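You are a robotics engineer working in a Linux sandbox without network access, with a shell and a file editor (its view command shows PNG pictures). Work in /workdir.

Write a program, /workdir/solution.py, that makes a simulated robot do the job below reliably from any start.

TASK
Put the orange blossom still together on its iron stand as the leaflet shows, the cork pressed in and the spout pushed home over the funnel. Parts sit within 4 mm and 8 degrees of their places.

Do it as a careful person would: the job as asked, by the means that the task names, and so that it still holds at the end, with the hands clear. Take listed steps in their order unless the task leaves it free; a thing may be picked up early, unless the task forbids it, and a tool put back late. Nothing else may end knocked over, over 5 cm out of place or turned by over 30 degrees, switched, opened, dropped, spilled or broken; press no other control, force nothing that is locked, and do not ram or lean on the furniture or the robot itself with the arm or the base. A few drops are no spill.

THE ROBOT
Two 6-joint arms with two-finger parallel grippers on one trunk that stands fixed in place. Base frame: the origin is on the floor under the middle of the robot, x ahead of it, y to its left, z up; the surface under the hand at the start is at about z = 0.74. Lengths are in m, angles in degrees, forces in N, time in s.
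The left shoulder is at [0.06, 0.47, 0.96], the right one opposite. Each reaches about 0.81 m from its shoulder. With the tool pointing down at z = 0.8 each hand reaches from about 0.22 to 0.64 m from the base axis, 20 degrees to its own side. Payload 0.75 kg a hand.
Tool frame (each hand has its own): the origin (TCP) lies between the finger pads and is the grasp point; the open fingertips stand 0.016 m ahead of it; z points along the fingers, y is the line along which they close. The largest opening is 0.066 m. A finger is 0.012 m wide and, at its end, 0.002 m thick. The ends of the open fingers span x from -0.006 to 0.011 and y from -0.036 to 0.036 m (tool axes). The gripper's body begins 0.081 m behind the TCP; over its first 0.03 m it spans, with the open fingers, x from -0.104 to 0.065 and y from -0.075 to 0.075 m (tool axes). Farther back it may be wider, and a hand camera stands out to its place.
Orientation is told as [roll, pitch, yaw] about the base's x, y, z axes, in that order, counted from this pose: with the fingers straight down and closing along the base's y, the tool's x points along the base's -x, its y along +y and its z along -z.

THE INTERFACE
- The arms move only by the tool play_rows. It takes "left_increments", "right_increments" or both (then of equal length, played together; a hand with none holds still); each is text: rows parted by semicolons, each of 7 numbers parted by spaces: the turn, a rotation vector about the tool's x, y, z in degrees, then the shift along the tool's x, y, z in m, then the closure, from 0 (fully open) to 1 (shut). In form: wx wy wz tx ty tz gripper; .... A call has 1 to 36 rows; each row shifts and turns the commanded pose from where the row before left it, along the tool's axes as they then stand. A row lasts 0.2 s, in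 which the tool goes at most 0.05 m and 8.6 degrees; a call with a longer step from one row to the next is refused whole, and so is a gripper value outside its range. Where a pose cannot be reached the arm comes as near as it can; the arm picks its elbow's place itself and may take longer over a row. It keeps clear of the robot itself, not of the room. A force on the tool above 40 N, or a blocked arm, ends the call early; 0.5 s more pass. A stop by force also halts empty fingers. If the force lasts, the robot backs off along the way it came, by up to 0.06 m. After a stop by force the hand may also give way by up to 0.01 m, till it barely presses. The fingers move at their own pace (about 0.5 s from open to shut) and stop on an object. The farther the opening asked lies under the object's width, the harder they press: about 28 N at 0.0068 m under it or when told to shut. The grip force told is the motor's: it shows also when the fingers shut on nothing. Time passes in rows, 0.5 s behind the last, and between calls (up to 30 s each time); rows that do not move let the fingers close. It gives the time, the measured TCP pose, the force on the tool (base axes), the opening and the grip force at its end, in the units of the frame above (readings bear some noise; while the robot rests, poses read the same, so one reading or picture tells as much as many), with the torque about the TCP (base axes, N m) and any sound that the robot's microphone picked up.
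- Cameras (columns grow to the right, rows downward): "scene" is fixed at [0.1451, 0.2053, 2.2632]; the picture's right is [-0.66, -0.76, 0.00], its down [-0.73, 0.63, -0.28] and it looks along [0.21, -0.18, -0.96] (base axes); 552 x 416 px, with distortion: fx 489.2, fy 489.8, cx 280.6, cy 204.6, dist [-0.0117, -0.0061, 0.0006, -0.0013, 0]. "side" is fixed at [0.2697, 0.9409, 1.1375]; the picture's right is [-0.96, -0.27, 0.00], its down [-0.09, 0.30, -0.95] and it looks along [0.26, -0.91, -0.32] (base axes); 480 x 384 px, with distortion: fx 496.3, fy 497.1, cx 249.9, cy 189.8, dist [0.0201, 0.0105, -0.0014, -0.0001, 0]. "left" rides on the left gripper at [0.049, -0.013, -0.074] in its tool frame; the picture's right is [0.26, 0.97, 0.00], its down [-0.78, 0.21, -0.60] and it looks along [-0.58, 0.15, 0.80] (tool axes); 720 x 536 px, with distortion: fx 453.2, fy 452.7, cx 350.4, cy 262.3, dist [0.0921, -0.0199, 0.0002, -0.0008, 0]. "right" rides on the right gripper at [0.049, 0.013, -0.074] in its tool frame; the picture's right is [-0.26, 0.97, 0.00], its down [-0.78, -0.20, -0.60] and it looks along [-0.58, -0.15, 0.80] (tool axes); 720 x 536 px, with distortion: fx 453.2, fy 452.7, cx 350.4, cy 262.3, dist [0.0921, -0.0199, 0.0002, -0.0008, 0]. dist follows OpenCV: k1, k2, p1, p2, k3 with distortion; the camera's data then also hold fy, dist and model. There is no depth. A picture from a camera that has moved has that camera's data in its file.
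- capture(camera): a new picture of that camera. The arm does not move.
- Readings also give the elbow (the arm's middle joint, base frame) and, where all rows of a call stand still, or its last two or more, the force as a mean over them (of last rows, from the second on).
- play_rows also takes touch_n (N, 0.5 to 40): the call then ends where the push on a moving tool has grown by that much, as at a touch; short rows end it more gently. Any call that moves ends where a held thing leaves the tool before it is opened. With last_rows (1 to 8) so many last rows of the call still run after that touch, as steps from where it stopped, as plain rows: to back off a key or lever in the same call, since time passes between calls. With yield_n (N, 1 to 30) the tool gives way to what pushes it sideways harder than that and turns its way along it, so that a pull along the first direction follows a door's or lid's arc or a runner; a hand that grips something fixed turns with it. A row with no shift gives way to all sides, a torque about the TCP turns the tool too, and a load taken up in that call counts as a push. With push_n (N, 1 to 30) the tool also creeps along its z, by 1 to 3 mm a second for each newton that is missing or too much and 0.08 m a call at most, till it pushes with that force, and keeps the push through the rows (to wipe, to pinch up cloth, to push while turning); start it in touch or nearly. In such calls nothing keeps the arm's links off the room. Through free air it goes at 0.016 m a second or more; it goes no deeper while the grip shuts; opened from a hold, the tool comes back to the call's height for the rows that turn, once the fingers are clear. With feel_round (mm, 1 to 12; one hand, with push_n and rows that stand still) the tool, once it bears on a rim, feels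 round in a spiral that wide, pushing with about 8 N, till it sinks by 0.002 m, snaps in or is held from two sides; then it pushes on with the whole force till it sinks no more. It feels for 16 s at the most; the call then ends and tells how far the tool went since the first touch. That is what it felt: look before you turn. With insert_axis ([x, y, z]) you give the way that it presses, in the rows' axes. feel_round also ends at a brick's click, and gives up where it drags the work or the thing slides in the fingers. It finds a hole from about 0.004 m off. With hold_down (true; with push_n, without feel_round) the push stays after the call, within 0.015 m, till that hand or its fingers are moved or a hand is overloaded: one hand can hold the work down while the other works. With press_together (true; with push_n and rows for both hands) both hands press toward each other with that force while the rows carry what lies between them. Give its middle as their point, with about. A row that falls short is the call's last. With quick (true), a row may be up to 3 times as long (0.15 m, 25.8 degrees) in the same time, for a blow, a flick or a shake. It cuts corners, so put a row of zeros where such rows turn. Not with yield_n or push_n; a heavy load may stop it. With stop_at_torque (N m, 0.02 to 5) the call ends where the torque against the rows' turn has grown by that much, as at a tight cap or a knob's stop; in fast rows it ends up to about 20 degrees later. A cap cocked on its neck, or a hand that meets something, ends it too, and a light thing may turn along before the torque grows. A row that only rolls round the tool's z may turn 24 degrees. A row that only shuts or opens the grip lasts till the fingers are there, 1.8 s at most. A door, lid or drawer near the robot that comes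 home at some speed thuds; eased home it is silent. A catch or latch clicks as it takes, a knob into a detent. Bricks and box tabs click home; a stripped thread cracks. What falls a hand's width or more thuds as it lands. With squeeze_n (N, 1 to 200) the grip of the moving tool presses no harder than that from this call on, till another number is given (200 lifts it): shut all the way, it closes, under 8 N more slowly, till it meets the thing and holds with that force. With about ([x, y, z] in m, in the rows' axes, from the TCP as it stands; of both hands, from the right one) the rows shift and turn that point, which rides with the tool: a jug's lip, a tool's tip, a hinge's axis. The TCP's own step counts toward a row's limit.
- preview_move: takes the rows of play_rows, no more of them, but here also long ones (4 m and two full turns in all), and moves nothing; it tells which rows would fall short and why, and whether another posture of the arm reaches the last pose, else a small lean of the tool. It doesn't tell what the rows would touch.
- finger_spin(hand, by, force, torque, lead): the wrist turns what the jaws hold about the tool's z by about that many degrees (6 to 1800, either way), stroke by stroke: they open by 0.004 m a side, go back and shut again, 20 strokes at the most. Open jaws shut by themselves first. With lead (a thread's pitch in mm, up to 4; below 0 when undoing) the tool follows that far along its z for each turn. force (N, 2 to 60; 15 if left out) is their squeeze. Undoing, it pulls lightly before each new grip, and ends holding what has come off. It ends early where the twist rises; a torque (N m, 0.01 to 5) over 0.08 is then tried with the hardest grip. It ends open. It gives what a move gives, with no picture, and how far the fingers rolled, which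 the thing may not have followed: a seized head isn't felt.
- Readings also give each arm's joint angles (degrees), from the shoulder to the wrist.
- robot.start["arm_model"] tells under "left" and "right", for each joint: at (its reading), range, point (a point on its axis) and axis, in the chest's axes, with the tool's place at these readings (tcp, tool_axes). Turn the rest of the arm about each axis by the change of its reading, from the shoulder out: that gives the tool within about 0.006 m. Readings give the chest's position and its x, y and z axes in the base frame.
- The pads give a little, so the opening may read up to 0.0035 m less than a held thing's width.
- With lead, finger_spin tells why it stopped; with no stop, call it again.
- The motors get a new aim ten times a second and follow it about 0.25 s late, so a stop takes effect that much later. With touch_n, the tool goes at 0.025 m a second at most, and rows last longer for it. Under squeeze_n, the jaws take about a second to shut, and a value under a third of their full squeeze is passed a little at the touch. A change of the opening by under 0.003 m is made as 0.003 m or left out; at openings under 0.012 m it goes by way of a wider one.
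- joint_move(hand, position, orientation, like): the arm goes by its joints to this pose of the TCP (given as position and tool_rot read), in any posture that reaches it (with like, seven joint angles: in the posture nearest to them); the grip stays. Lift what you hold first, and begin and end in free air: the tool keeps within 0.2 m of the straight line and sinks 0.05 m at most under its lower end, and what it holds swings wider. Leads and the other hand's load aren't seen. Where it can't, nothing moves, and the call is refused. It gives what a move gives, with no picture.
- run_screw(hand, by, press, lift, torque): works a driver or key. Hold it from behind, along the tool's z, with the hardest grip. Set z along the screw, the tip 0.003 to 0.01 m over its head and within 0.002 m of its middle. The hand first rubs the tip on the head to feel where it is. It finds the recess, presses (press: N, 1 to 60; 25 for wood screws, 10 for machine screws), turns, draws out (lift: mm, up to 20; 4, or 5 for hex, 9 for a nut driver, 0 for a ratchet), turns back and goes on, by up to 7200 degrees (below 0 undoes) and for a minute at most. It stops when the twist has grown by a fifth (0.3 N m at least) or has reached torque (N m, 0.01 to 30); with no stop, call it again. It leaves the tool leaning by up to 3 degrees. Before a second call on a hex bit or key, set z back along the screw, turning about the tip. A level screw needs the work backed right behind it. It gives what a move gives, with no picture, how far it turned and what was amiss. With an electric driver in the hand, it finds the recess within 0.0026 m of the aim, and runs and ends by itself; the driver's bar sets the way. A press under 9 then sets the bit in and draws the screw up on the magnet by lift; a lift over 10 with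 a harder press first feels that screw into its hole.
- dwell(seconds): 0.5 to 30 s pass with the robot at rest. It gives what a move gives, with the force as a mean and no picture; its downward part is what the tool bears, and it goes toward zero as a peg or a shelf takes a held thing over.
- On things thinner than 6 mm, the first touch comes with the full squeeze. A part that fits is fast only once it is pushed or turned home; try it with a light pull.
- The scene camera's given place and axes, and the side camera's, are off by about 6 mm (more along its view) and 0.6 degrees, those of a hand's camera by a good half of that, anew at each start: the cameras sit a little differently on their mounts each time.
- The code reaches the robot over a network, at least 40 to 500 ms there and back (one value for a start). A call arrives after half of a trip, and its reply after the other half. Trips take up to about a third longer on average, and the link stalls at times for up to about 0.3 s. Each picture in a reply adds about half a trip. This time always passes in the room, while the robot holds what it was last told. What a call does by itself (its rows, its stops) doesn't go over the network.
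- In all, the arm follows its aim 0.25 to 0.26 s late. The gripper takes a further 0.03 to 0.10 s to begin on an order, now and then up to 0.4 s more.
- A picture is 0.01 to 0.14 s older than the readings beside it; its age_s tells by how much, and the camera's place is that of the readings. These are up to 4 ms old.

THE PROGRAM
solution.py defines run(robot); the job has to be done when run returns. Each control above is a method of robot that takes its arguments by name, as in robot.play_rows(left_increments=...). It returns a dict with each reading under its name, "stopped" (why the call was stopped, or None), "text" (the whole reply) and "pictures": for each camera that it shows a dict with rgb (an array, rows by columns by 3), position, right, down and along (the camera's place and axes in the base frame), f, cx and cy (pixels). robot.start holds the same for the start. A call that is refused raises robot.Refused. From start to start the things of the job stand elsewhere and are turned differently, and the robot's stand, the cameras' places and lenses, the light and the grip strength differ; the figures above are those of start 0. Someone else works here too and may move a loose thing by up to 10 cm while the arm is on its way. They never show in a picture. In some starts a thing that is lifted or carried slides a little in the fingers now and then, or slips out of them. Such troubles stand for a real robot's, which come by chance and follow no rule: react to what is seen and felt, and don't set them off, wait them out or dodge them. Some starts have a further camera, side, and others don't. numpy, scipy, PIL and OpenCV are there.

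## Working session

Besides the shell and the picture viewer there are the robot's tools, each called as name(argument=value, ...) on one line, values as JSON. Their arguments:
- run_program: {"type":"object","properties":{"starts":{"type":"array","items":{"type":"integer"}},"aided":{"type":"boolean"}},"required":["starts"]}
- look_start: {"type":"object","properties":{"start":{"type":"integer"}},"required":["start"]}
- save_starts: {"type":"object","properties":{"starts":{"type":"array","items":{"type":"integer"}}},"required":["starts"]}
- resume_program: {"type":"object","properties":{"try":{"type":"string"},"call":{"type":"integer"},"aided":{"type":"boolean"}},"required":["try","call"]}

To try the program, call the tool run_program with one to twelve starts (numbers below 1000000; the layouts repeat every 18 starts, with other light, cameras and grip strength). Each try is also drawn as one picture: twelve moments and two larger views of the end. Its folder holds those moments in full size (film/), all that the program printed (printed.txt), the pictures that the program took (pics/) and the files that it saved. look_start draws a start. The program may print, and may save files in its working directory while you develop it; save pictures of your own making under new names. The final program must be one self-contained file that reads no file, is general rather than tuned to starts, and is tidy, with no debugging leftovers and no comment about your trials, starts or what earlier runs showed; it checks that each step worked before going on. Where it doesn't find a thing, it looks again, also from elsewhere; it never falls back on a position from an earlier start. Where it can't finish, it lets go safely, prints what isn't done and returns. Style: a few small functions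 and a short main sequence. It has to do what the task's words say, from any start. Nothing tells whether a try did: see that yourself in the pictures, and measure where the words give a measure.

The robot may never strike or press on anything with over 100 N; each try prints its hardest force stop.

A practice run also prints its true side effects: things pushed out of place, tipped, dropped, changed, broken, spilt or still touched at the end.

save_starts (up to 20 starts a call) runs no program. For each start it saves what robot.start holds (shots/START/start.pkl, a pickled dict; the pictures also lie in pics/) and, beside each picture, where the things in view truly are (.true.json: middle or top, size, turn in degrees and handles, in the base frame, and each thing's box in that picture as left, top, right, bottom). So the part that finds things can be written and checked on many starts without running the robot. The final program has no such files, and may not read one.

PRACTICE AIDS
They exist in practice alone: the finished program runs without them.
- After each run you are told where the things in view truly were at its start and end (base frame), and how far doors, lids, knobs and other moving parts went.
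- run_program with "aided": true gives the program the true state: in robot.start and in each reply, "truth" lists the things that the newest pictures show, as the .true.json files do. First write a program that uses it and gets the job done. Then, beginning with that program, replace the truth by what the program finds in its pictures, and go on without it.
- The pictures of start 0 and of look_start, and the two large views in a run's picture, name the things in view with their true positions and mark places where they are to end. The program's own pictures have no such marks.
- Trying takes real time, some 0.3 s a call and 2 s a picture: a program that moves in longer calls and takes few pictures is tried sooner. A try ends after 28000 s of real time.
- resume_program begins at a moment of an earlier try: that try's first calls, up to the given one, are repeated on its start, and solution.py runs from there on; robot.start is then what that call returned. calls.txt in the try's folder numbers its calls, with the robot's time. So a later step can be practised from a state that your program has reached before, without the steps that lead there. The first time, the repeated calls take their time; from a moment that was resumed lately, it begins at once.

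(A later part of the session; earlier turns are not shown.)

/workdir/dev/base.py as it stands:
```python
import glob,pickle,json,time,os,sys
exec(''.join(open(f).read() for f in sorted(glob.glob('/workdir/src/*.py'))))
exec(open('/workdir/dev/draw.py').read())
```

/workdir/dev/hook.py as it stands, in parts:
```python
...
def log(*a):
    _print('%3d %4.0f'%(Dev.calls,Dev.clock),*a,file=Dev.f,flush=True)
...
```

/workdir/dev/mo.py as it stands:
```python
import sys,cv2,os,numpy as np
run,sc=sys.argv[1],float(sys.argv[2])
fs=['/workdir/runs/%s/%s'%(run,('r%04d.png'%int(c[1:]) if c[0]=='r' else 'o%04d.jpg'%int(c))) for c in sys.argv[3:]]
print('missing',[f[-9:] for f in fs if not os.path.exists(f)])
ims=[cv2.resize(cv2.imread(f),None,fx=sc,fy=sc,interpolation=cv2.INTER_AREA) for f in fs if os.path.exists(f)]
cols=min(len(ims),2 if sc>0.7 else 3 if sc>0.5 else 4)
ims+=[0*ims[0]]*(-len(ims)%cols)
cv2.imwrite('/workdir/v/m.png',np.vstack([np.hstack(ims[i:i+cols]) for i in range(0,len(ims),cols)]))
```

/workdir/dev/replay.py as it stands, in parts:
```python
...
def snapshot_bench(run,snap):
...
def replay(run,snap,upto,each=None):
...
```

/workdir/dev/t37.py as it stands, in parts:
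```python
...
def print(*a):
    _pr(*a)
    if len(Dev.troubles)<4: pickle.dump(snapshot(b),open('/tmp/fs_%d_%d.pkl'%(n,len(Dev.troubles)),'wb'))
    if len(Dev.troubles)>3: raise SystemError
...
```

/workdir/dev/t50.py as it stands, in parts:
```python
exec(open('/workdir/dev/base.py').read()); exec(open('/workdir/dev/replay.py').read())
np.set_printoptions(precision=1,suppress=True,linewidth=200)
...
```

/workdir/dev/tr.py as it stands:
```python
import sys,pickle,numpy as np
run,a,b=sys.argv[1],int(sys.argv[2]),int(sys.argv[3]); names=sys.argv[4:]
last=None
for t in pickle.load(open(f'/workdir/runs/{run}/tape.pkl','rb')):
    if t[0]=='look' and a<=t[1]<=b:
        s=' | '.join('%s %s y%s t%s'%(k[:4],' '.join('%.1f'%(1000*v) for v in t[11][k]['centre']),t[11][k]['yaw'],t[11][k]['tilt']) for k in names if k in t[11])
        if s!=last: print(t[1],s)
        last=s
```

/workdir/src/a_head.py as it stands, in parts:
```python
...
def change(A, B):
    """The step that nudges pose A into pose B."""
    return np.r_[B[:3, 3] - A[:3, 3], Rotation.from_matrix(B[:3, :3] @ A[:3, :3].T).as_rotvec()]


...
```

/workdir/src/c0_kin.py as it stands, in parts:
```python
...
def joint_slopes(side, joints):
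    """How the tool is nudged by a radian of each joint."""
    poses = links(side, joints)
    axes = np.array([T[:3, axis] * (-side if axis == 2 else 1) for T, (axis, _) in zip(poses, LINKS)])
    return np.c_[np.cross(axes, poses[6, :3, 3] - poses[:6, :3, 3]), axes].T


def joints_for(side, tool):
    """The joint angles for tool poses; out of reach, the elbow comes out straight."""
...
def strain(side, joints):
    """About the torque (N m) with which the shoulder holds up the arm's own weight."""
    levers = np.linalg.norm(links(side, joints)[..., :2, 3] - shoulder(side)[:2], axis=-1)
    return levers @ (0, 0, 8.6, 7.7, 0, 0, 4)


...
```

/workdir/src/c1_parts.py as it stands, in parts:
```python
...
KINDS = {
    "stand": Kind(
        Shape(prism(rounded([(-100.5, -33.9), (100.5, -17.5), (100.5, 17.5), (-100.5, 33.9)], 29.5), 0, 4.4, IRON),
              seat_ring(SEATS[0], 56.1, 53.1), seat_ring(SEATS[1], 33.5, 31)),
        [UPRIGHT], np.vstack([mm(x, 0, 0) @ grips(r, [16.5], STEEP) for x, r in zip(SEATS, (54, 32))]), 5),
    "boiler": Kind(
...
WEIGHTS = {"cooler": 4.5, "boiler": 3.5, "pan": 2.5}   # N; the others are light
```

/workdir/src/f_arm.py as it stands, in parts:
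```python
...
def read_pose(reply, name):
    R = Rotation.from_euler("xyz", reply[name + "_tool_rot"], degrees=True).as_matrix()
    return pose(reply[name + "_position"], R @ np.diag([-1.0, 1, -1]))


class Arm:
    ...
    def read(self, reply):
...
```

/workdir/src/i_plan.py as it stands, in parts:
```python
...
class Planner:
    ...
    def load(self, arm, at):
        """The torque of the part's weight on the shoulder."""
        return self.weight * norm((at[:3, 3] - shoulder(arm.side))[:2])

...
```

```bash
cd /workdir && cat > dev/lg.sh <<'E'
#!/bin/bash
# lg.sh run from to [width] [grep -v pattern] : log lines between two call numbers
awk -v a=$2 -v b=$3 '$1+0>=a && $1+0<=b && $1 ~ /^[0-9]+$/' runs/$1/log.txt | grep -vE "=====|Trying again: the arm st${5:+|$5}" | sed -E 's/\[ +/[/g; s/ +/ /g; s/ f 0\.[0-9]+//g; s/^ ?([0-9]+) [0-9]+/\1/; s/; the commanded.*//' | cut -c1-${4:-230}
E
dev/lg.sh 023_start37 548 607 170
```

```text
548 go r 6 at [567 -419 857] miss [-4. -0.3 -12.5] 1.9d sag [0.1 -1. 0.4 0.4 0.1 -1. ] F [0.2 -0.6 -9.5] gap 3.9
549 go r 3 at [571 -418 871] miss [0.2 0.7 1.5] 0.4d sag [0.1 -1.1 0.6 0.4 -0.1 -0.8] F [5.9 -0.3 -7.9] gap 3.9
550 look r coole 0.68 cork 0.84 | err [-2.9 -6.3 0.3] tilt 2.3/2.0 yaw 91.8/92.0 pad [-0.9 0. -0.6 -1.9 0.2 1. ]
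551 go r 36 at [446 14 1045] miss [0.9 -1.2 -6.6] 2.0d sag [-0.4 -1.6 0.8 2.3 -0.6 -1.1] F [-7.5 -9.6 -7.9] gap 4.2
552 go l 12 at [412 154 998] miss [-6.8 -8.5 -12.6] 2.1d sag [-0.3 -0. -1.1 -0.4 0.8 1.2] F [-0.2 0.9 1.8] gap 66.0
553 look l coole 0.76 pan 0.68 ring 0.72 lid 0.86 cork 0.89 | err [0.4 -3.4 0.5] tilt 1.4/1.0 yaw 95.1/96.0 rel [-0.7 1.2 0.1] off [3.8 4.7 51.9] pad [-1.1 0.1 -0.6 -2.5 
554 look r coole 0.60 | err [0.6 -3.5 0.3] tilt 1.4/1.0 yaw 95.0/96.0 rel [-0.6 1.1 -0. ] off [3.8 4.7 51.8] pad [-0.7 -0.1 -0.7 -2.6 0.2 1.5]
554 offset 52.0 5.0 turned 1.7
555 go r 4 at [446 12 995] miss [2.5 2.7 -34.1] 3.4d sag [-0.3 -5.2 1.7 2.1 -1.2 -1.3] F [16.8 18.9 0.8] gap 3.9
557 go l 42 at [314 -47 963] miss [1.9 0.6 0.8] 2.2d sag [-0.4 -0.8 -0.6 1.2 -0.6 -0.8] F [0.4 -1.1 1.7] gap 66.0
558 look l coole 0.79 pan 0.73 stand 0.79 ring 0.67 bottl 0.77 | err [0.8 -3.9 0.3] tilt 1.7/1.0 yaw 94.8/96.0 rel [0.3 0.1 -0.1] off [0.4 -0.8 2.8] pad [-0.7 -0. -0.5 -2
559 look r coole 0.60 stand 0.84 | err [0.6 -3.8 -0.6] tilt 1.8/1.0 yaw 94.7/96.0 rel [0.1 0.2 -1.1] off [0.2 -0.7 2.8] pad [-0.9 -0. -0.5 -2.3 -2.2 1.7]
559 offset 2.7 1.8 turned 1.5
560 go r 4 at [445 11 1024] miss [0.6 0.2 4.9] 0.6d sag [-0.3 -5.2 2. 2. -1.2 -1.3] F [4.9 5.3 -8.3] gap 4.2
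561 look l pan 0.69 coole 0.76 ring 0.67 stand 0.80 bottl 0.79 | err [1. -3.9 0.5] tilt 0.5/0.0 yaw 94.8/96.0 rel [0.4 -0. 0.1] off [0.4 0. 29. ] pad [-0.8 0. -0.3 -2.3 -
562 look r coole 0.59 | err [1. -3.9 -0.5] tilt 0.6/0.0 yaw 94.8/96.0 rel [0.4 -0. -0.8] off [0.4 0. 29. ] pad [-1. -0.1 -0.3 -2.4 -2.2 2. ]
562 offset 29.0 0.7 turned 0.6
563 go r 3 at [443 11 1020] miss [-1.2 -1. 2.6] 0.4d sag [-0.3 -4.5 1.3 2. -1. -1.2] F [6.6 7.9 -2.9] gap 4.2
564 look l coole 0.74 pan 0.71 ring 0.67 stand 0.79 bottl 0.81 | err [-0.3 -3.6 0.1] tilt 0.3/0.0 yaw 95.2/96.0 rel [-0.9 0.3 -0.1] off [-1. -0.7 24.8] pad [-0.9 -0.1 -0.
565 look r coole 0.58 | err [-0.3 -3.6 0.2] tilt 0.3/0.0 yaw 95.2/96.0 rel [-0.9 0.3 -0.1] off [-1. -0.7 24.8] pad [-0.9 -0.1 -0.3 -2.5 -2.2 2. ]
565 offset 24.8 1.1 turned 0.4
566 go r 3 at [445 11 1018] miss [0.4 -1. 4.6] 0.7d sag [-0.2 -3.8 0.9 2.1 -0.5 -1.1] F [8. 8.2 -1.2] gap 4.2
567 go r 2 at [444 11 1022] miss [-0.4 -0.5 9.4] 0.8d sag [-0.2 -3.1 1.2 2.1 -0.7 -1.1] F [-4.3 -6. -8.9] gap 4.2
568 look l pan 0.72 coole 0.76 ring 0.72 stand 0.79 bottl 0.81 | err [-0.2 -3.9 0.1] tilt 0.6/1.0 yaw 94.6/96.0 rel [-0.9 -0. -0. ] off [-0. -0. 27.9] pad [-1. -0.1 -0.1 
569 look r coole 0.58 | err [-0.2 -3.9 0.1] tilt 0.6/1.0 yaw 94.7/96.0 rel [-0.9 -0. -0. ] off [-0. -0. 27.9] pad [-1.1 -0.2 -0.1 -2.5 -2.2 2.3]
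569 offset 27.8 0.6 turned 0.7
571 go r 2 at [451 5 1015] miss [3.6 -3.5 -11.8] 2.0d sag [0.1 -0.8 0.8 1.7 -0.4 -0.6] F [-7.7 -9.3 -8.7] gap 4.2
573 go l 64 at [569 115 998] miss [1.7 1.3 9. ] 1.6d sag [-0.1 0. -1. 0.3 -0.2 0.1] F [-9.8 4. -2.1] gap 66.0
574 look l coole 0.76 pan 0.66 ring 0.65 sieve 0.30 lid 0.86 bottl 0.72 | err [1.5 -4.6 -0.7] tilt 2.7/3.0 yaw 94.3/95.0 rel [0.9 -0.3 -0.7] off [8.2 -8.5 19.2] pad [-0.1
575 look r coole 0.52 stand 0.82 | err [1.2 -4.3 -0.4] tilt 2.6/3.0 yaw 94.3/95.0 rel [0.8 0. -0.5] off [8.1 -8.2 19.4] pad [-0.2 -0.3 -0.3 -3. -2. 2.2]
575 offset 19.8 13.7 turned 3.2
576 go r 4 at [444 12 1007] miss [0.6 1.9 -22.6] 2.2d sag [0.1 -2.9 0.8 1.8 -0.5 -0.8] F [10.3 12.2 -1.7] gap 4.2
577 go l 17 at [424 162 1001] miss [2.4 -0.8 5. ] 1.2d sag [-0.1 0.4 -0.9 -0.5 0.3 0.8] F [6.8 -2.1 -0.8] gap 66.0
578 look l coole 0.78 pan 0.69 lid 0.86 ring 0.68 | err [1.1 -4.3 0.1] tilt 1.1/1.0 yaw 95.1/96.0 rel [0.3 0.2 0.3] off [-1.7 1.4 15.1] pad [-0. -0.3 -0.2 -2.3 -2.1 1.3]
579 look r coole 0.52 stand 0.83 | err [0.9 -3.6 0.4] tilt 1.0/1.0 yaw 95.2/96.0 rel [0.2 0.7 0.3] off [-1.9 1.8 15.2] pad [-0.2 -0.2 -0.5 -2.7 -2.1 1.5]
579 offset 15.3 2.1 turned 1.7
580 go r 2 at [443 12 1005] miss [-1.8 2. -13.6] 1.3d sag [-0.2 -4. 0.6 2.1 -0.4 -0.9] F [13.1 16.3 -2.9] gap 4.2
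581 look l coole 0.78 pan 0.71 lid 0.87 ring 0.65 | err [1.5 -3.9 -0.2] tilt 1.2/1.0 yaw 94.6/95.0 rel [-0. 0.4 0. ] off [-2.1 0.7 9.8] pad [-0.1 -0.2 -0.3 -2.6 -2. 1.8]
582 look r coole 0.57 stand 0.84 | err [1.3 -3.6 -0.1] tilt 1.3/1.0 yaw 94.7/95.0 rel [-0.1 0.7 0.1] off [-2.3 0.9 9.9] pad [-0.3 -0.2 -0.4 -2.8 -2. 1.9]
582 offset 10.0 3.8 turned 1.6
583 go r 4 at [444 11 1008] miss [-0.3 1.6 -8.8] 1.1d sag [-0.3 -5.2 1.3 2.1 -1.1 -1. ] F [10.1 12.6 -8. ] gap 4.2
584 look l coole 0.80 pan 0.69 ring 0.60 lid 0.85 | err [1. -4.2 0.7] tilt 1.1/1.0 yaw 94.7/95.0 rel [-0.5 -0.1 0.8] off [-0.8 0.3 12.6] pad [-0.2 -0.2 -0.5 -2.7 -2. 1.9]
585 look r coole 0.56 stand 0.83 | err [0.8 -4. -0.3] tilt 1.2/1.0 yaw 94.7/95.0 rel [-0.6 0.1 -0.2] off [-1. 0.5 12.6] pad [-0.3 -0.2 -0.5 -2.8 -2.1 2. ]
585 offset 12.7 2.5 turned 1.0
586 go r 3 at [445 10 1007] miss [-0. 0.4 -9.8] 0.8d sag [-0.3 -5.5 0.6 2.1 -0.6 -1.1] F [18.7 21.6 -3.3] gap 4.2
587 look l coole 0.79 pan 0.71 ring 0.62 lid 0.86 | err [1.5 -4.1 0.1] tilt 1.3/2.0 yaw 94.4/95.0 rel [0.3 -0. 0.2] off [-0.2 -0.6 11. ] pad [-0. -0.2 -0.2 -2.8 -2. 2.1]
588 look r coole 0.57 stand 0.80 | err [1.4 -3. 1.2] tilt 1.5/2.0 yaw 94.4/95.0 rel [0.3 1.1 1.2] off [-0.2 -0.4 11. ] pad [-0.4 -0.2 -0.3 -2.9 -2.1 2.2]
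588 offset 11.1 2.7 turned 0.9
589 go r 4 at [445 9 1013] miss [0.4 -0.2 -4.4] 1.0d sag [-0.3 -5.5 1.7 2.1 -1.7 -1.5] F [-4.7 -4.5 -6.5] gap 4.2
590 look l coole 0.72 pan 0.71 ring 0.66 lid 0.86 | err [0.3 -3.3 0.7] tilt 1.5/1.0 yaw 94.6/95.0 rel [-0.5 1.1 0.9] off [-0.1 -0.2 17.7] pad [-0.6 -0. -0.6 -3.1 -2.3 1.9
591 look r coole 0.57 | err [0.5 -3.6 0.5] tilt 1.4/1.0 yaw 94.6/95.0 rel [-0.4 0.9 0.8] off [0.1 -0.4 17.6] pad [-0.2 -0.2 -0.4 -3. -2.2 1.9]
591 offset 17.7 1.0 turned 1.0
592 go r 3 at [446 11 995] miss [-0.1 1.1 -11.5] 0.9d sag [-0.3 -5.5 0.9 1.9 -0.9 -1.6] F [4.6 5.1 7.4] gap 3.9
593 go r 1 at [446 12 995] miss [-0.1 1. 2. ] 0.4d sag [-0.3 -5.5 1.1 1.9 -0.9 -2. ] F [2.8 3.9 10.5] gap 3.9
594 go r 1 at [446 11 995] miss [-0.1 0.9 2. ] 0.5d sag [-0.4 -5.5 1.1 1.7 -0.8 -2. ] F [-0.4 1.8 4.7] gap 3.9
595 look l coole 0.79 pan 0.68 lid 0.86 ring 0.87 | err [1.2 -3.7 0.9] tilt 0.3/0.0 yaw 94.6/95.0 rel [-0.1 0.7 1.5] off [1.2 1.5 1.3] pad [-0.1 -0.1 -0.3 -2. -0.9 1.2]
596 look r coole 0.53 stand 0.84 | err [1.2 -3.5 1. ] tilt 0.2/0.0 yaw 94.6/95.0 rel [-0.1 0.9 1.5] off [1.2 1.6 1.3] pad [-0.3 -0.1 -0.3 -2.1 -1. 1.1]
596 offset 1.4 1.1 turned 1.6
598 grip r gap 30.6 force 0.1
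599 go r 9 at [436 4 968] miss [-2.7 9.1 -55.7] 5.2d sag [-0.9 -5.5 1.7 0.8 -0.2 -0.9] F [4.3 9.7 7.6] gap 30.9
600 look l coole 0.77 pan 0.68 lid 0.85 | err [1.1 -3.7 0.4] tilt 2.6/3.0 yaw 100.2/101.0 rel [-1.2 3.9 1.5] off [-2.2 0.3 1.4]
601 look r coole 0.65 stand 0.82 pan 0.64 funne 0.81 | err [3.4 2.1 -2.7] tilt 6.1/6.0 yaw 100.4/102.0 rel [2.2 9.2 -1.8] off [-1.8 4.6 2.1]
601 SITS cooler False 4.9 2.1 6.6
602 go l 10 at [364 142 1030] miss [0.1 -0.3 -3.5] 0.2d sag [-0.1 0.1 -1.2 -0.6 0.7 0.9] F [4.6 -3.8 0.6] gap 66.0
603 look l coole 0.75 pan 0.69 lid 0.86 | err [0.4 -4.3 -1.2] tilt 5.8/6.0 yaw 102.3/103.0 rel [0.2 2.4 0.8] off [-5.4 -1.8 4.6]
604 STOP stopped in row 8 (right hand): the arm was blocked (hand on something outside)
605 go l 12 at [359 128 1028] miss [4.5 -1.5 -8.2] 1.3d sag [0. -1.5 -0.6 0.2 0.5 -0.2] F [-2.5 5.1 -1.9] gap 66.0
606 look l coole 0.14 pan 0.52 funne 0.84 cork 0.86 | err [13.6 51.1 -57.8] tilt 5.1/13.0 yaw 102.5/97.0 rel [12.6 56.7 -57.2] off [-5.4 -1.7 4.7]
607 STOP stopped in row 5 (right hand): the arm was blocked (hand on something outside)
607 Giving up: the arm stopped (stopped in row 5 (right hand): the arm was blocked (hand on something outside)
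607 STEP g
607 STEP withdraw
```

```bash
cd /workdir && python3 - <<'E'
import pickle,glob,re,collections
c=collections.Counter()
for f in glob.glob('/workdir/runs/023_*/tape.pkl'):
    for t in pickle.load(open(f,'rb')):
        if t[0]=='reply':
            for k,v in t[4].items():
                c[re.sub(r'\d+','N',k)+(': '+re.sub(r'[\d.]+','N',v)[:150] if isinstance(v,str) else '')]+=1
for k,n in c.most_common():
    if n<3000: print(n,k)
E
dev/lg.sh 023_start47 338 372 150 "look|offset"
```

```text
2908 taken: 
2900 left joints allow a turn about the tool's z of
2847 left_mean force
2847 right_mean force
2479 right joints allow a turn about the tool's z of
603 stops so far
163 stops so far: N, the hardest at N N
22 stopped: stopped in row N (right hand): the arm was blocked; the commanded pose is now the measured one
22 stopped in row N (right hand): the arm was blocked; the commanded pose is now the measured one
6 heard: snap
5 stopped: stopped in row N (left hand): the held thing left the tool; the commanded pose is now the measured one
5 stopped in row N (left hand): the held thing left the tool; the commanded pose is now the measured one
4 stopped: stopped in row N (right hand): the arm was blocked (hand on something outside); the commanded pose is now the measured one
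4 stopped in row N (right hand): the arm was blocked (hand on something outside); the commanded pose is now the measured one
2 stopped: stopped in row N (right hand): the force on the tool passed its limit at N N (the readings are from after the stop); the commanded pose is now the mea
2 stopped in row N (right hand): the force on the tool passed its limit at N N (the readings are from after the stop); the commanded pose is now the measured one
2 heard: thud
1 stopped: stopped in row N (left hand): the arm was blocked; the commanded pose is now the measured one
1 stopped in row N (left hand): the arm was blocked; the commanded pose is now the measured one
1 right hand out of reach, approached as far as the arm can: row N (row N: joint N at its end (N is at the shoulder); short by N m and N degrees)
338 go r 2 at [616 -312 841] miss [0.3 0.5 0.4] 0.2d sag [0.1 -0.9 0.4 -1.1 -0.6 0.6] F [-6.6 -1.8 1.2] gap 31.0
339 grip r gap 4.0 force 29.5
340 go r 6 at [613 -313 854] miss [-4.4 -1.1 -17.2] 2.2d sag [0.1 -2.4 0.2 -0.9 -0.7 -0.1] F [-0.5 0.8 -8.6] gap 4.0
341 go r 3 at [617 -311 872] miss [-0.3 0.1 1.2] 0.2d sag [0.1 -2.3 0.2 -0.9 -0.7 -0.3] F [1.6 -0.1 -9.3] gap 4.0
343 go r 29 at [438 21 1061] miss [1.1 -1.8 9.1] 1.2d sag [-0.1 -1.9 1.1 0.1 -1.3 -0.9] F [0.6 1. -2.1] gap 4.5
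344 go l 12 at [405 155 999] miss [-3.5 -5.8 -8.7] 1.6d sag [-0.2 -0.4 -0.5 -0.3 0.1 -0.2] F [0.8 0.9 1.8] gap 66.0
347 go r 5 at [438 23 998] miss [2.4 2.6 -34.3] 3.1d sag [0.1 -5.1 1.1 -0.5 -1.1 -0.1] F [17.2 21.9 0.7] gap 4.3
349 go l 36 at [312 -50 960] miss [2.8 -1.7 -4.8] 0.6d sag [-0.1 -1.5 0.3 0.3 0. -0.3] F [0.3 -2.2 2.6] gap 66.0
352 go r 4 at [436 20 1041] miss [-0.9 -2. 19. ] 1.7d sag [0.2 -3.4 1.3 -0.5 -1.3 -0.1] F [-2.8 -3.2 -9.4] gap 4.5
355 go r 8 at [436 21 1030] miss [-1.2 -1.7 9.2] 1.2d sag [0.2 -1.8 -0.2 -0.3 -0.3 -0.2] F [3. 4.5 -2.1] gap 4.5
358 go r 3 at [436 23 1029] miss [-0.6 0.1 8.6] 0.6d sag [0.2 -1.5 0.9 -0.3 -1. -0.4] F [-8.1 -11. -8.7] gap 4.5
361 go r 3 at [436 23 1017] miss [-0.8 0.5 -3.9] 0.3d sag [0.1 -1.5 0.3 -0.3 -0.6 -0.5] F [0.3 -0.1 -3.6] gap 4.5
364 go r 3 at [437 24 1011] miss [0. 0.2 0.5] 0.4d sag [0.1 -2.1 1.5 -0.3 -1.7 -0.5] F [8. 10.4 -2.1] gap 4.5
365 go r 3 at [437 24 1003] miss [-0.1 0.1 -1.6] 0.2d sag [0.1 -1.9 0.8 -0.3 -1.1 -0.5] F [8.1 10.1 0.1] gap 4.5
366 go r 3 at [437 24 999] miss [-0.2 -0.1 2.2] 0.5d sag [0.1 -1.7 0.3 -0.3 -0.6 -0.4] F [8.2 10.7 1.4] gap 4.5
367 go r 1 at [437 23 999] miss [0.1 -0.5 2.1] 0.3d sag [0.1 -1.3 -0.1 -0.4 -0.3 -0.3] F [-0.3 -0.2 -2.1] gap 4.5
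368 go r 1 at [437 23 999] miss [0.4 -0.5 2.5] 0.2d sag [0.1 -1.2 0.1 -0.3 -0.5 -0.3] F [-8.8 -10.3 -8.5] gap 4.5
372 grip r gap 31.5 force 0.1
```

```bash
cd /workdir && cat > dev/series.py <<'E'
exec(open('/workdir/dev/base.py').read())
def series(run,name):
    """rows: call, clock, q2, lag2, S, tau2, held weight lever, moved-by-own-call, q3, lag3, tau3"""
    s=1 if name=='left' else -1; out=[]; cmd=None; held=None
    for t in pickle.load(open(f'/workdir/runs/{run}/tape.pkl','rb')):
        if t[0]=='play' and t[2]==name:
            cmd=t[3]; held=t[6]
            if out and out[-1][0]==t[1]: out[-1][3]=cmd[1]-t[4][1]; out[-1][9]=cmd[2]-t[4][2]; out[-1][6]=WEIGHTS.get(held,0)
        if t[0]=='reply' and name+'_position' in t[4]:
            d=t[4]; q=joints_for(s,read_pose(d,name)); tau=joint_slopes(s,q).T@np.r_[d[name+'_contact_force'],d[name+'_torque']]
            own=name+'_increments' in t[3]
            if own and d['stopped']: cmd=q
            c=q if cmd is None else cmd
            out.append([t[1],d['clock'],q[1],c[1]-q[1],strain(s,q),tau[1],WEIGHTS.get(held,0),own,q[2],c[2]-q[2],tau[2]])
    return np.array(out,float)
E
cat > dev/t64.py <<'E'
exec(open('/workdir/dev/series.py').read())
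for run,a,b in(('023_start47',336,375),('023_start46',326,365),('023_start37',545,612)):
    d=series(run,'right'); print(run)
    print('; '.join('%d t%.0f q%.1f lag%.1f M%.1f%s'%(r[0],r[1],r[2],r[3],r[4]+r[5],'' if r[7] else ' (idle)') for r in d if a<=r[0]<=b))
E
python3 dev/t64.py
```

```text
023_start47
337 t716 q37.4 lag0.3 M8.4; 338 t717 q38.6 lag0.2 M8.4; 339 t718 q38.7 lag0.2 M7.4; 340 t720 q37.5 lag-3.5 M13.2; 341 t722 q35.9 lag-3.4 M13.7; 343 t730 q38.7 lag-0.8 M10.3; 344 t734 q38.7 lag-0.8 M10.8 (idle); 347 t741 q39.1 lag-6.2 M9.5; 348 t750 q38.5 lag-5.6 M12.1 (idle); 349 t751 q38.5 lag-5.6 M12.0 (idle); 352 t754 q38.1 lag-2.3 M14.0; 355 t761 q38.2 lag-0.7 M10.5; 358 t764 q39.6 lag-0.4 M13.1; 361 t766 q39.8 lag-0.5 M11.1; 364 t769 q40.0 lag-3.2 M10.9; 365 t770 q39.1 lag-3.0 M9.3; 366 t772 q38.6 lag-2.6 M8.7; 367 t773 q38.6 lag-0.2 M10.1; 368 t774 q38.9 lag-0.1 M13.4; 371 t780 q39.0 lag-0.2 M12.6; 372 t781 q39.0 lag-0.2 M10.2; 373 t784 q34.7 lag-2.3 M9.1
023_start46
326 t709 q36.5 lag0.8 M8.5; 327 t710 q37.8 lag0.7 M8.2; 328 t712 q37.9 lag0.6 M7.9; 329 t714 q36.6 lag-3.0 M12.5; 330 t715 q35.2 lag-3.2 M12.7; 332 t722 q37.8 lag-0.7 M10.1; 333 t726 q37.9 lag-0.7 M10.5 (idle); 336 t732 q36.7 lag-4.2 M10.3; 337 t742 q36.4 lag-3.8 M11.8 (idle); 338 t744 q36.1 lag-3.6 M11.9 (idle); 341 t748 q34.9 lag-3.6 M10.6; 344 t754 q34.5 lag-0.4 M11.1; 347 t759 q35.4 lag-0.2 M12.7; 350 t764 q35.7 lag-0.1 M10.4; 353 t769 q36.0 lag-0.3 M9.3; 354 t771 q36.0 lag-2.8 M9.2; 355 t772 q35.5 lag-2.8 M8.0; 356 t773 q35.1 lag-2.2 M7.6; 357 t773 q35.0 lag-0.0 M11.8; 360 t776 q35.2 lag-0.2 M11.3; 361 t778 q35.2 lag-0.2 M8.5; 362 t781 q29.6 lag-1.9 M7.3; 365 t791 q29.3 lag-1.6 M7.9 (idle)
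023_start37
545 t1124 q35.4 lag1.3 M7.5; 546 t1125 q35.5 lag1.2 M6.6; 547 t1127 q35.5 lag1.2 M5.4; 548 t1129 q33.8 lag-2.1 M12.5; 549 t1130 q32.7 lag-2.2 M11.5; 551 t1139 q39.5 lag-0.5 M12.7; 552 t1143 q39.9 lag-0.8 M12.7 (idle); 555 t1146 q38.3 lag-6.3 M9.2; 556 t1154 q37.8 lag-5.9 M12.7 (idle); 557 t1157 q37.7 lag-5.8 M12.6 (idle); 560 t1160 q37.5 lag-5.4 M14.1; 563 t1163 q37.2 lag-3.4 M11.2; 566 t1169 q37.1 lag-2.7 M10.2; 567 t1170 q37.1 lag-2.0 M13.6; 570 t1173 q37.1 lag-0.9 M11.9; 571 t1174 q38.2 lag-0.5 M13.2; 572 t1184 q38.6 lag-0.9 M12.4 (idle); 573 t1191 q38.6 lag-0.9 M12.4 (idle); 576 t1198 q38.7 lag-4.0 M10.7; 577 t1205 q38.4 lag-3.7 M11.6 (idle); 580 t1211 q38.0 lag-5.1 M11.6; 583 t1218 q37.7 lag-6.3 M14.4; 586 t1224 q37.3 lag-6.9 M12.2; 589 t1230 q37.4 lag-7.5 M12.3; 592 t1237 q37.3 lag-7.3 M4.6; 593 t1238 q36.5 lag-6.6 M2.7; 594 t1239 q36.3 lag-6.3 M5.6; 597 t1244 q36.8 lag-1.5 M-8.2; 598 t1246 q39.8 lag-3.9 M-0.2; 599 t1248 q40.1 lag-6.8 M3.2; 602 t1257 q39.7 lag-6.4 M4.9 (idle); 604 t1260 q38.3 lag0.0 M10.0; 605 t1264 q38.5 lag-0.1 M10.0 (idle); 607 t1268 q38.3 lag0.0 M10.1; 608 t1272 q38.5 lag-0.1 M10.7 (idle); 609 t1274 q38.1 lag0.0 M9.8; 610 t1275 q37.5 lag0.0 M12.2; 611 t1276 q36.9 lag0.0 M10.4; 612 t1282 q-31.0 lag-1.1 M4.4
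```

```bash
cd /workdir && grep -n "LEG ring\|SITS ring" runs/023_start*/log.txt | cut -c10-120; dev/lg.sh 023_start40 325 372 190 "look l" | sed -E 's/sag \[[^]]*\] //'
```

```text
start36/log.txt:139:117  296 LEG ring left ease 1.00 to [ 645.  240.] tilt 20 az -0 -> tilt 20 az 10
start36/log.txt:578:478 1046 LEG ring left ease 1.00 to pan tilt 20 az 10 -> tilt 20 az -5
start36/log.txt:634:522 1113 SITS ring True 2.2 0.1 0.3
start37/log.txt:80: 68  182 LEG ring left ease 1.00 to [ 633.  225.] tilt 20 az -10 -> tilt 20 az 40
start37/log.txt:468:386  814 LEG ring left ease 1.00 to pan tilt 20 az 10 -> tilt 20 az 5
start37/log.txt:491:403  849 LEG ring left ease 0.95 to pan tilt 28 az -11 -> tilt 30 az 24
start37/log.txt:513:420  896 SITS ring False 19.3 3.4 5.7
start37/log.txt:514:420  896 LEG ring left ease 0.98 to pan tilt 16 az 3 -> tilt 20 az -6
start37/log.txt:555:453  950 SITS ring True 0.7 0.4 0.6
start38/log.txt:429:343  809 LEG ring left ease 0.70 to pan tilt 40 az -10 -> tilt 40 az 22
start38/log.txt:473:378  868 SITS ring False 4.1 -1.0 3.1
start38/log.txt:479:382  878 SITS ring True 1.4 -0.0 0.3
start38/log.txt:879:703 1645 SITS ring True 1.3 -0.0 0.2
start40/log.txt:51: 43  121 LEG ring left ease 1.00 to [ 599.8  255. ] tilt 20 az -120 -> tilt 20 az -40
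start40/log.txt:374:305  670 LEG ring left ease 1.00 to pan tilt 20 az -40 -> tilt 20 az -12
start40/log.txt:557:453  962 LEG ring left ease 0.99 to pan tilt 50 az -110 -> tilt 48 az -102
start40/log.txt:597:486 1028 SITS ring True 0.8 0.5 0.4
start43/log.txt:372:314  700 LEG ring left ease 1.00 to pan tilt 20 az -30 -> tilt 20 az -8
start43/log.txt:395:331  729 LEG ring left ease 0.98 to pan tilt 20 az -110 -> tilt 20 az -109
start43/log.txt:512:423  851 SITS ring True 0.7 -0.1 0.9
start43/log.txt:903:735 1467 SITS ring True 0.5 0.8 1.2
start44/log.txt:346:282  587 LEG ring left ease 1.00 to pan tilt 20 az 70 -> tilt 20 az -2
start44/log.txt:389:316  637 SITS ring True 0.3 0.6 0.8
start44/log.txt:802:650 1304 SITS ring True 0.2 -0.8 0.9
start46/log.txt:338:280  618 LEG ring left ease 1.00 to pan tilt 20 az -70 -> tilt 20 az -6
start46/log.txt:381:315  677 SITS ring True 2.2 0.7 0.4
start46/log.txt:731:594 1259 SITS ring True 1.0 0.2 0.3
start47/log.txt:360:294  630 LEG ring left ease 1.00 to pan tilt 20 az 10 -> tilt 20 az -0
start47/log.txt:403:328  686 SITS ring True 1.1 0.6 0.8
start47/log.txt:756:608 1296 SITS ring True 0.9 0.1 0.2
start47/log.txt:776:616 1312 SITS ring True 0.9 0.1 0.2
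start47/log.txt:801:624 1325 SITS ring True 0.9 0.1 0.2
325 go l 2 at [481 59 933] miss [0.3 0. 1.3] 0.3d F [0.8 -1.4 1.4] gap 6.5
326 look r pan 0.73 ring 0.81 coole 0.84 sieve 0.88 | err [4.3 1.6 -0.7] tilt 0.2/0.0 rel [-1. 0.2 -0.1] off [-1. -0.8 11.4] pad [-1.2 0.5 -1.4 0.9 -1.2 -2. ]
327 offset 11.2 0.2 turned 0.1
328 go l 3 at [483 58 925] miss [-0.9 0.4 -0.8] 0.4d F [-0.3 -0.2 0.6] gap 6.5
329 go l 3 at [486 57 920] miss [0.9 0.1 1.3] 0.5d F [1.4 -1.6 7.4] gap 6.5
330 go l 1 at [487 57 920] miss [1.5 -0.2 1.1] 0.5d F [2. -3.1 10.7] gap 6.5
331 go l 1 at [487 57 920] miss [1.2 -0.3 1.2] 0.4d F [4.9 -4. 11.5] gap 6.5
332 look r pan 0.68 ring 0.82 coole 0.83 | err [4. 1.5 -0.5] tilt 0.4/0.0 rel [-0.3 -0.5 -0.2] off [0.8 -1.6 0.3] pad [-4.4 0.6 -2.7 1.4 -1.4 -4.2]
333 offset 2.8 1.2 turned 4.3
335 go l 5 at [489 56 936] miss [1.4 0.9 -2.9] 0.5d F [-0.5 0.8 -3.3] gap 6.5
337 go r 41 at [536 -124 993] miss [-1.1 -0. 4.7] 1.0d F [2.6 0.7 2.5] gap 66.0
338 look r ring 0.71 pan 0.58 sieve 0.32 funne 0.77 bottl 0.80 | err [4.3 2.3 -1.4] tilt 0.2/0.0 rel [0.3 0.4 2.4] off [4. 0.2 23.9] pad [-3.8 0.7 -2.4 1.4 -2.8 -4.9]
339 offset 24.2 6.4 turned 3.9
340 go l 2 at [490 50 947] miss [1.1 0.8 4.8] 0.8d F [-6.8 8.2 -2.1] gap 6.5
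341 go r 16 at [423 -118 999] miss [2.6 0.6 1. ] 0.2d F [6.4 5.7 0. ] gap 66.0
342 look r pan 0.53 ring 0.84 spout 0.83 sieve 0.37 | err [4.1 1.4 -0.2] tilt 3.0/3.0 rel [0.8 1.1 1.4] off [6.6 -5.5 25. ] pad [-3.7 0.6 -2.7 1. -2. -4.3]
343 offset 27.0 9.2 turned 4.4
344 go l 4 at [488 59 922] miss [0.1 1.3 -3.7] 0.8d F [6.8 -8.1 0.6] gap 6.5
345 look r pan 0.54 ring 0.78 spout 0.85 sieve 0.63 boile 0.71 | err [3.9 2. -0.5] tilt 1.4/1.0 rel [6.6 -2.2 4.9] off [8.1 -2.5 7.4] pad [-3.2 0.6 -2.3 0.7 -1.8 -4.4]
346 offset 9.1 5.9 turned 3.6
347 go l 7 at [500 57 925] miss [0.2 -3.5 7. ] 1.5d F [-7.5 5.7 0.9] gap 6.5
348 look r pan 0.61 ring 0.81 spout 0.83 | err [5.3 1.1 -1. ] tilt 5.1/5.0 rel [-0.2 -2.4 0.3] off [5.9 -1.3 10.8] pad [-3.5 0.5 -2.1 0.6 -1.6 -4.7]
349 offset 14.0 6.9 turned 6.6
350 go l 6 at [494 55 925] miss [0.5 3.1 -2.9] 0.6d F [-7.2 7. -1.9] gap 6.5
351 look r ring 0.75 pan 0.69 spout 0.84 sieve 0.72 boile 0.26 | err [4.9 1.2 -0.1] tilt 1.8/2.0 rel [-0.5 -1.1 -0.1] off [0.9 -1.5 2.5] pad [-2.5 0.3 -1.6 -0.2 -0.6 -4. ]
352 offset 6.5 2.1 turned 1.6
353 go l 2 at [493 53 929] miss [-0.5 0.5 -0.3] 0.2d F [-6.8 8.4 -1.6] gap 6.5
354 look r ring 0.76 pan 0.70 spout 0.78 boile 0.58 sieve 0.76 | err [4.6 1.6 0.1] tilt 3.3/3.0 rel [-1.9 -3.2 3.8] off [-2.3 -6.3 8.4] pad [-2.7 0.4 -1.2 -0.5 -0.7 -3.8]
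355 offset 2.9 4.2 turned 3.5
356 go l 4 at [497 58 927] miss [-0.6 0.6 -4.4] 0.7d F [6.6 -8.7 1. ] gap 6.5
357 look r ring 0.79 pan 0.59 spout 0.79 boile 0.59 sieve 0.57 | err [5. 1.4 -0.4] tilt 1.8/2.0 rel [-1.3 -3.6 4.2] off [-0.6 -0.7 10.7] pad [-2.3 0.4 -1.1 -1.4 -0.3 -3.9]
358 offset 9.9 4.3 turned 2.0
359 go l 2 at [495 52 931] miss [0.6 -1.2 3.1] 0.8d F [-6.2 7.3 -1.6] gap 6.5
360 go l 2 at [494 53 927] miss [-0.5 -0.2 1.4] 0.3d F [-4. 4.8 0.1] gap 6.5
361 go l 3 at [494 53 922] miss [-0.5 -0.6 1.4] 0.4d F [-0.1 -0.6 4.3] gap 6.5
362 go l 2 at [494 53 922] miss [-1.3 0.7 4.7] 0.3d F [-6.5 5.5 7.1] gap 6.5
363 go l 2 at [498 53 922] miss [2.8 0.3 4.9] 1.0d F [-6.4 6. 10.2] gap 6.5
364 look r ring 0.71 pan 0.68 spout 0.82 sieve 0.62 boile 0.62 | err [4.8 1.3 -1.1] tilt 0.7/1.0 rel [-0.7 0.1 0.5] off [-0.5 -2.7 1. ] pad [-2.6 0.4 -1.7 -2.7 -0.3 -3.8]
365 offset 6.1 1.1 turned 2.9
367 go l 4 at [500 53 933] miss [0.9 0.7 -3.3] 0.3d F [-4.1 4.4 -1.8] gap 6.5
368 go r 20 at [354 -13 1006] miss [-1.6 0.9 -0.1] 0.4d F [-3.2 -9. -1.8] gap 66.0
369 look r pan 0.58 ring 0.75 coole 0.79 boile 0.71 | err [4.9 2.1 -3.7] tilt 1.9/1.0 rel [-0.2 0.1 6.9] off [5.2 0.4 18.4] pad [-3.5 -0.3 0.5 -0.7 -2.2 -5.3]
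370 offset 13.5 6.1 turned 5.0
371 go l 4 at [514 48 943] miss [0.7 1.1 4.8] 0.6d F [-9.1 8.5 -2.6] gap 6.5
372 go r 29 at [522 -126 996] miss [3. -1.2 0.5] 0.4d F [2. 0.6 3.6] gap 66.0
```

```bash
cd /workdir && python3 dev/tr.py 023_start40 315 490 pan ring | head -24; python3 dev/mo.py 023_start40 0.62 326 332 338 342 345 354
```

```text
319 pan 466.0 -6.0 869.0 y43.0 t0 | ring 467.0 -4.0 954.0 y28.0 t1
323 pan 466.0 -6.0 869.0 y43.0 t0 | ring 467.0 -6.0 925.0 y28.0 t0
324 pan 466.0 -6.0 869.0 y43.0 t0 | ring 467.0 -6.0 924.0 y28.0 t0
326 pan 466.0 -6.0 869.0 y43.0 t0 | ring 466.0 -7.0 918.0 y27.0 t0
327 pan 466.0 -6.0 869.0 y43.0 t0 | ring 466.0 -7.0 917.0 y27.0 t0
332 pan 467.0 -7.0 869.0 y42.0 t0 | ring 468.0 -8.0 907.0 y24.0 t0
338 pan 467.0 -7.0 869.0 y42.0 t0 | ring 472.0 -9.0 928.0 y24.0 t0
339 pan 467.0 -7.0 869.0 y42.0 t0 | ring 472.0 -9.0 928.0 y24.0 t1
342 pan 467.0 -7.0 869.0 y42.0 t0 | ring 472.0 -15.0 930.0 y25.0 t3
343 pan 467.0 -7.0 869.0 y42.0 t0 | ring 472.0 -16.0 930.0 y25.0 t3
345 pan 467.0 -7.0 869.0 y42.0 t0 | ring 468.0 -6.0 909.0 y23.0 t1
346 pan 467.0 -7.0 869.0 y42.0 t0 | ring 468.0 -5.0 910.0 y23.0 t1
348 pan 467.0 -7.0 869.0 y42.0 t0 | ring 473.0 -6.0 917.0 y17.0 t5
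349 pan 467.0 -7.0 869.0 y42.0 t0 | ring 474.0 -7.0 917.0 y17.0 t5
351 pan 467.0 -7.0 869.0 y42.0 t0 | ring 468.0 -7.0 909.0 y18.0 t2
352 pan 467.0 -7.0 869.0 y42.0 t0 | ring 468.0 -8.0 909.0 y18.0 t2
354 pan 467.0 -7.0 869.0 y42.0 t0 | ring 468.0 -9.0 911.0 y18.0 t3
355 pan 467.0 -7.0 869.0 y42.0 t0 | ring 468.0 -9.0 912.0 y18.0 t3
357 pan 467.0 -7.0 869.0 y42.0 t0 | ring 469.0 -4.0 913.0 y16.0 t2
358 pan 467.0 -7.0 869.0 y42.0 t0 | ring 469.0 -4.0 914.0 y16.0 t2
364 pan 468.0 -6.0 870.0 y41.0 t1 | ring 469.0 -8.0 908.0 y14.0 t1
369 pan 467.0 -7.0 869.0 y41.0 t0 | ring 473.0 -8.0 918.0 y15.0 t1
373 pan 467.0 -7.0 869.0 y41.0 t0 | ring 481.0 -11.0 930.0 y9.0 t4
376 pan 467.0 -7.0 869.0 y41.0 t0 | ring 468.0 -9.0 912.0 y16.0 t2
missing []
```

View /workdir/v/m.png

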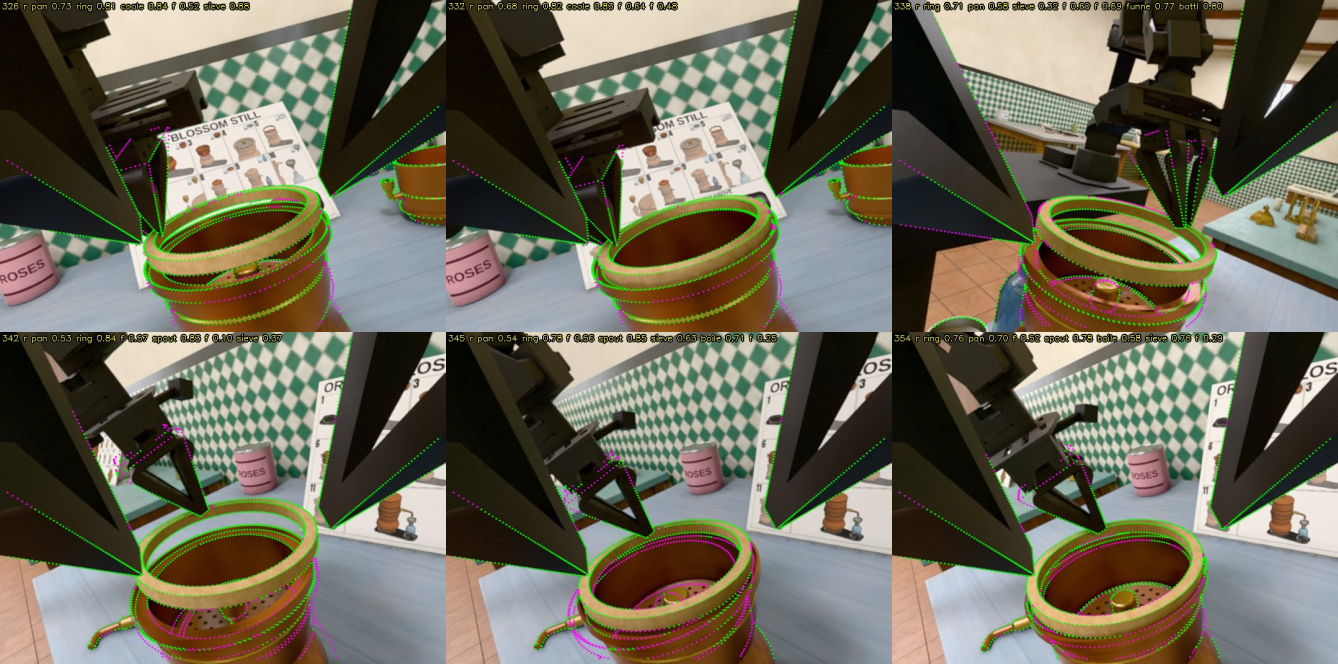

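```bash
cd /workdir && ls runs/023_start40/snap_03[0-4]* | tr '\n' ' '; dev/lg.sh 023_start40 326 346 150 "look r|go "; cat > dev/t65.py <<'E'
exec(open('/workdir/dev/base.py').read()); exec(open('/workdir/dev/replay.py').read())
np.set_printoptions(precision=1,suppress=True,linewidth=200)
run=sys.argv[1]
for f in sorted(glob.glob(f'/workdir/runs/{run}/snap_*.pkl')):
    c=int(f[-8:-4])
    if int(sys.argv[2])<=c<=int(sys.argv[3]):
        b=snapshot_bench(run,c); sd=np.sqrt(np.diag(b.doubt.P))
        print(c,*['%s %s sd %s |'%(k,change(KINDS[k].seat,b.parts[k].local)*np.r_[[1000]*3,[57.3]*3],sd[b.parts[k].slot]*np.r_[[1000]*3,[57.3]*3]) for k in sys.argv[4:]])
E
python3 dev/t65.py 023_start40 300 380 boiler pan
```

```text
runs/023_start40/snap_0302.pkl runs/023_start40/snap_0305.pkl runs/023_start40/snap_0314.pkl runs/023_start40/snap_0327.pkl runs/023_start40/snap_0333.pkl 327 look l stand 0.71 sieve 0.70 pan 0.60 ring 0.66 | err [4.6 2. -0.1] tilt 0.4/0.0 rel [-0.4 1. 0.7] off [-0.3 0. 11.2] pad [-3.9 0.4 -2.6 1.8 -0.9 
327 offset 11.2 0.2 turned 0.1
333 look l sieve 0.70 stand 0.70 pan 0.69 ring 0.60 | err [4.3 1.6 -0.6] tilt 0.5/0.0 rel [0.3 0.4 2.3] off [-0.4 1.3 2.9] pad [-4.4 0.5 -2.5 1.4 -1.5
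333 offset 2.8 1.2 turned 4.3
339 look l stand 0.71 pan 0.63 sieve 0.78 ring 0.57 boile 0.59 | err [4.1 2.8 -1.5] tilt 0.1/1.0 rel [-1. 5.1 2.9] off [2.4 5.2 24.5] pad [-3.7 0.5 -2
339 offset 24.2 6.4 turned 3.9
343 look l stand 0.70 pan 0.69 sieve 0.71 ring 0.61 | err [4.6 2.8 -0.4] tilt 3.0/3.0 rel [-0.4 2.2 3.7] off [4.4 -7.9 27.2] pad [-3.3 0.4 -2.7 1. -1.
343 offset 27.0 9.2 turned 4.4
346 look l stand 0.69 sieve 0.53 ring 0.65 pan 0.68 boile 0.77 | err [4.5 1. -1.3] tilt 1.5/1.0 rel [-3.6 -1.9 5.9] off [-5. -2.2 9.6] pad [-3.4 0.5 -
346 offset 9.1 5.9 turned 3.6
302 boiler [-0.3  0.5  0.   0.   0.   0. ] sd [1.2 1.2 0.4 0.2 0.2 0. ] | pan [ 1.6 -3.   0.   0.   0.   0. ] sd [1.2 1.2 0.4 0.2 0.2 0. ] |
305 boiler [-0.3  0.5  0.   0.   0.   0. ] sd [1.2 1.2 0.4 0.2 0.2 0. ] | pan [ 1.6 -3.   0.   0.   0.   0. ] sd [1.2 1.2 0.4 0.2 0.2 0. ] |
314 boiler [-0.3  0.5  0.   0.   0.   0. ] sd [1.2 1.2 0.4 0.2 0.2 0. ] | pan [ 1.6 -3.   0.   0.   0.   0. ] sd [1.2 1.2 0.4 0.2 0.2 0. ] |
327 boiler [-0.5  4.  -0.9 -0.2  0.  -0. ] sd [0.9 0.9 0.4 0.2 0.2 0. ] | pan [ 1.4  0.5 -0.9 -0.1  0.1 -0. ] sd [0.9 0.9 0.4 0.2 0.2 0. ] |
333 boiler [-0.6  3.9 -0.9 -0.2  0.1 -0. ] sd [0.9 0.9 0.4 0.2 0.2 0. ] | pan [ 2.   2.6 -3.2  3.3 -2.1 -0. ] sd [0.9 0.9 0.5 0.2 0.2 2. ] |
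359 boiler [ 3.5  3.9  3.7 -1.  -1.1 -8.3] sd [0.4 0.4 0.6 0.3 0.3 2.9] | pan [-1.3  0.8 -8.7  1.5  0.9 -2. ] sd [0.2 0.2 0.2 0.3 0.3 4.8] |
365 boiler [ 3.4  4.   3.9 -0.9 -1.  -9.2] sd [0.4 0.4 0.6 0.3 0.3 2.9] | pan [  0.1   0.  -10.4   3.4   0.9  -4.6] sd [0.4 0.3 0.5 0.3 0.5 5.4] |
377 boiler [ 2.   3.7  8.8  6.  -2.7 -8. ] sd [0.5 0.5 0.9 0.5 0.6 3.6] | pan [ 1.2  3.6 -9.5 -1.8  2.2 -2.2] sd [0.3 0.2 0.3 0.3 0.3 5.1] |/workdir/dev/t65.py:7: RuntimeWarning: invalid value encountered in sqrt
  b=snapshot_bench(run,c); sd=np.sqrt(np.diag(b.doubt.P))
```

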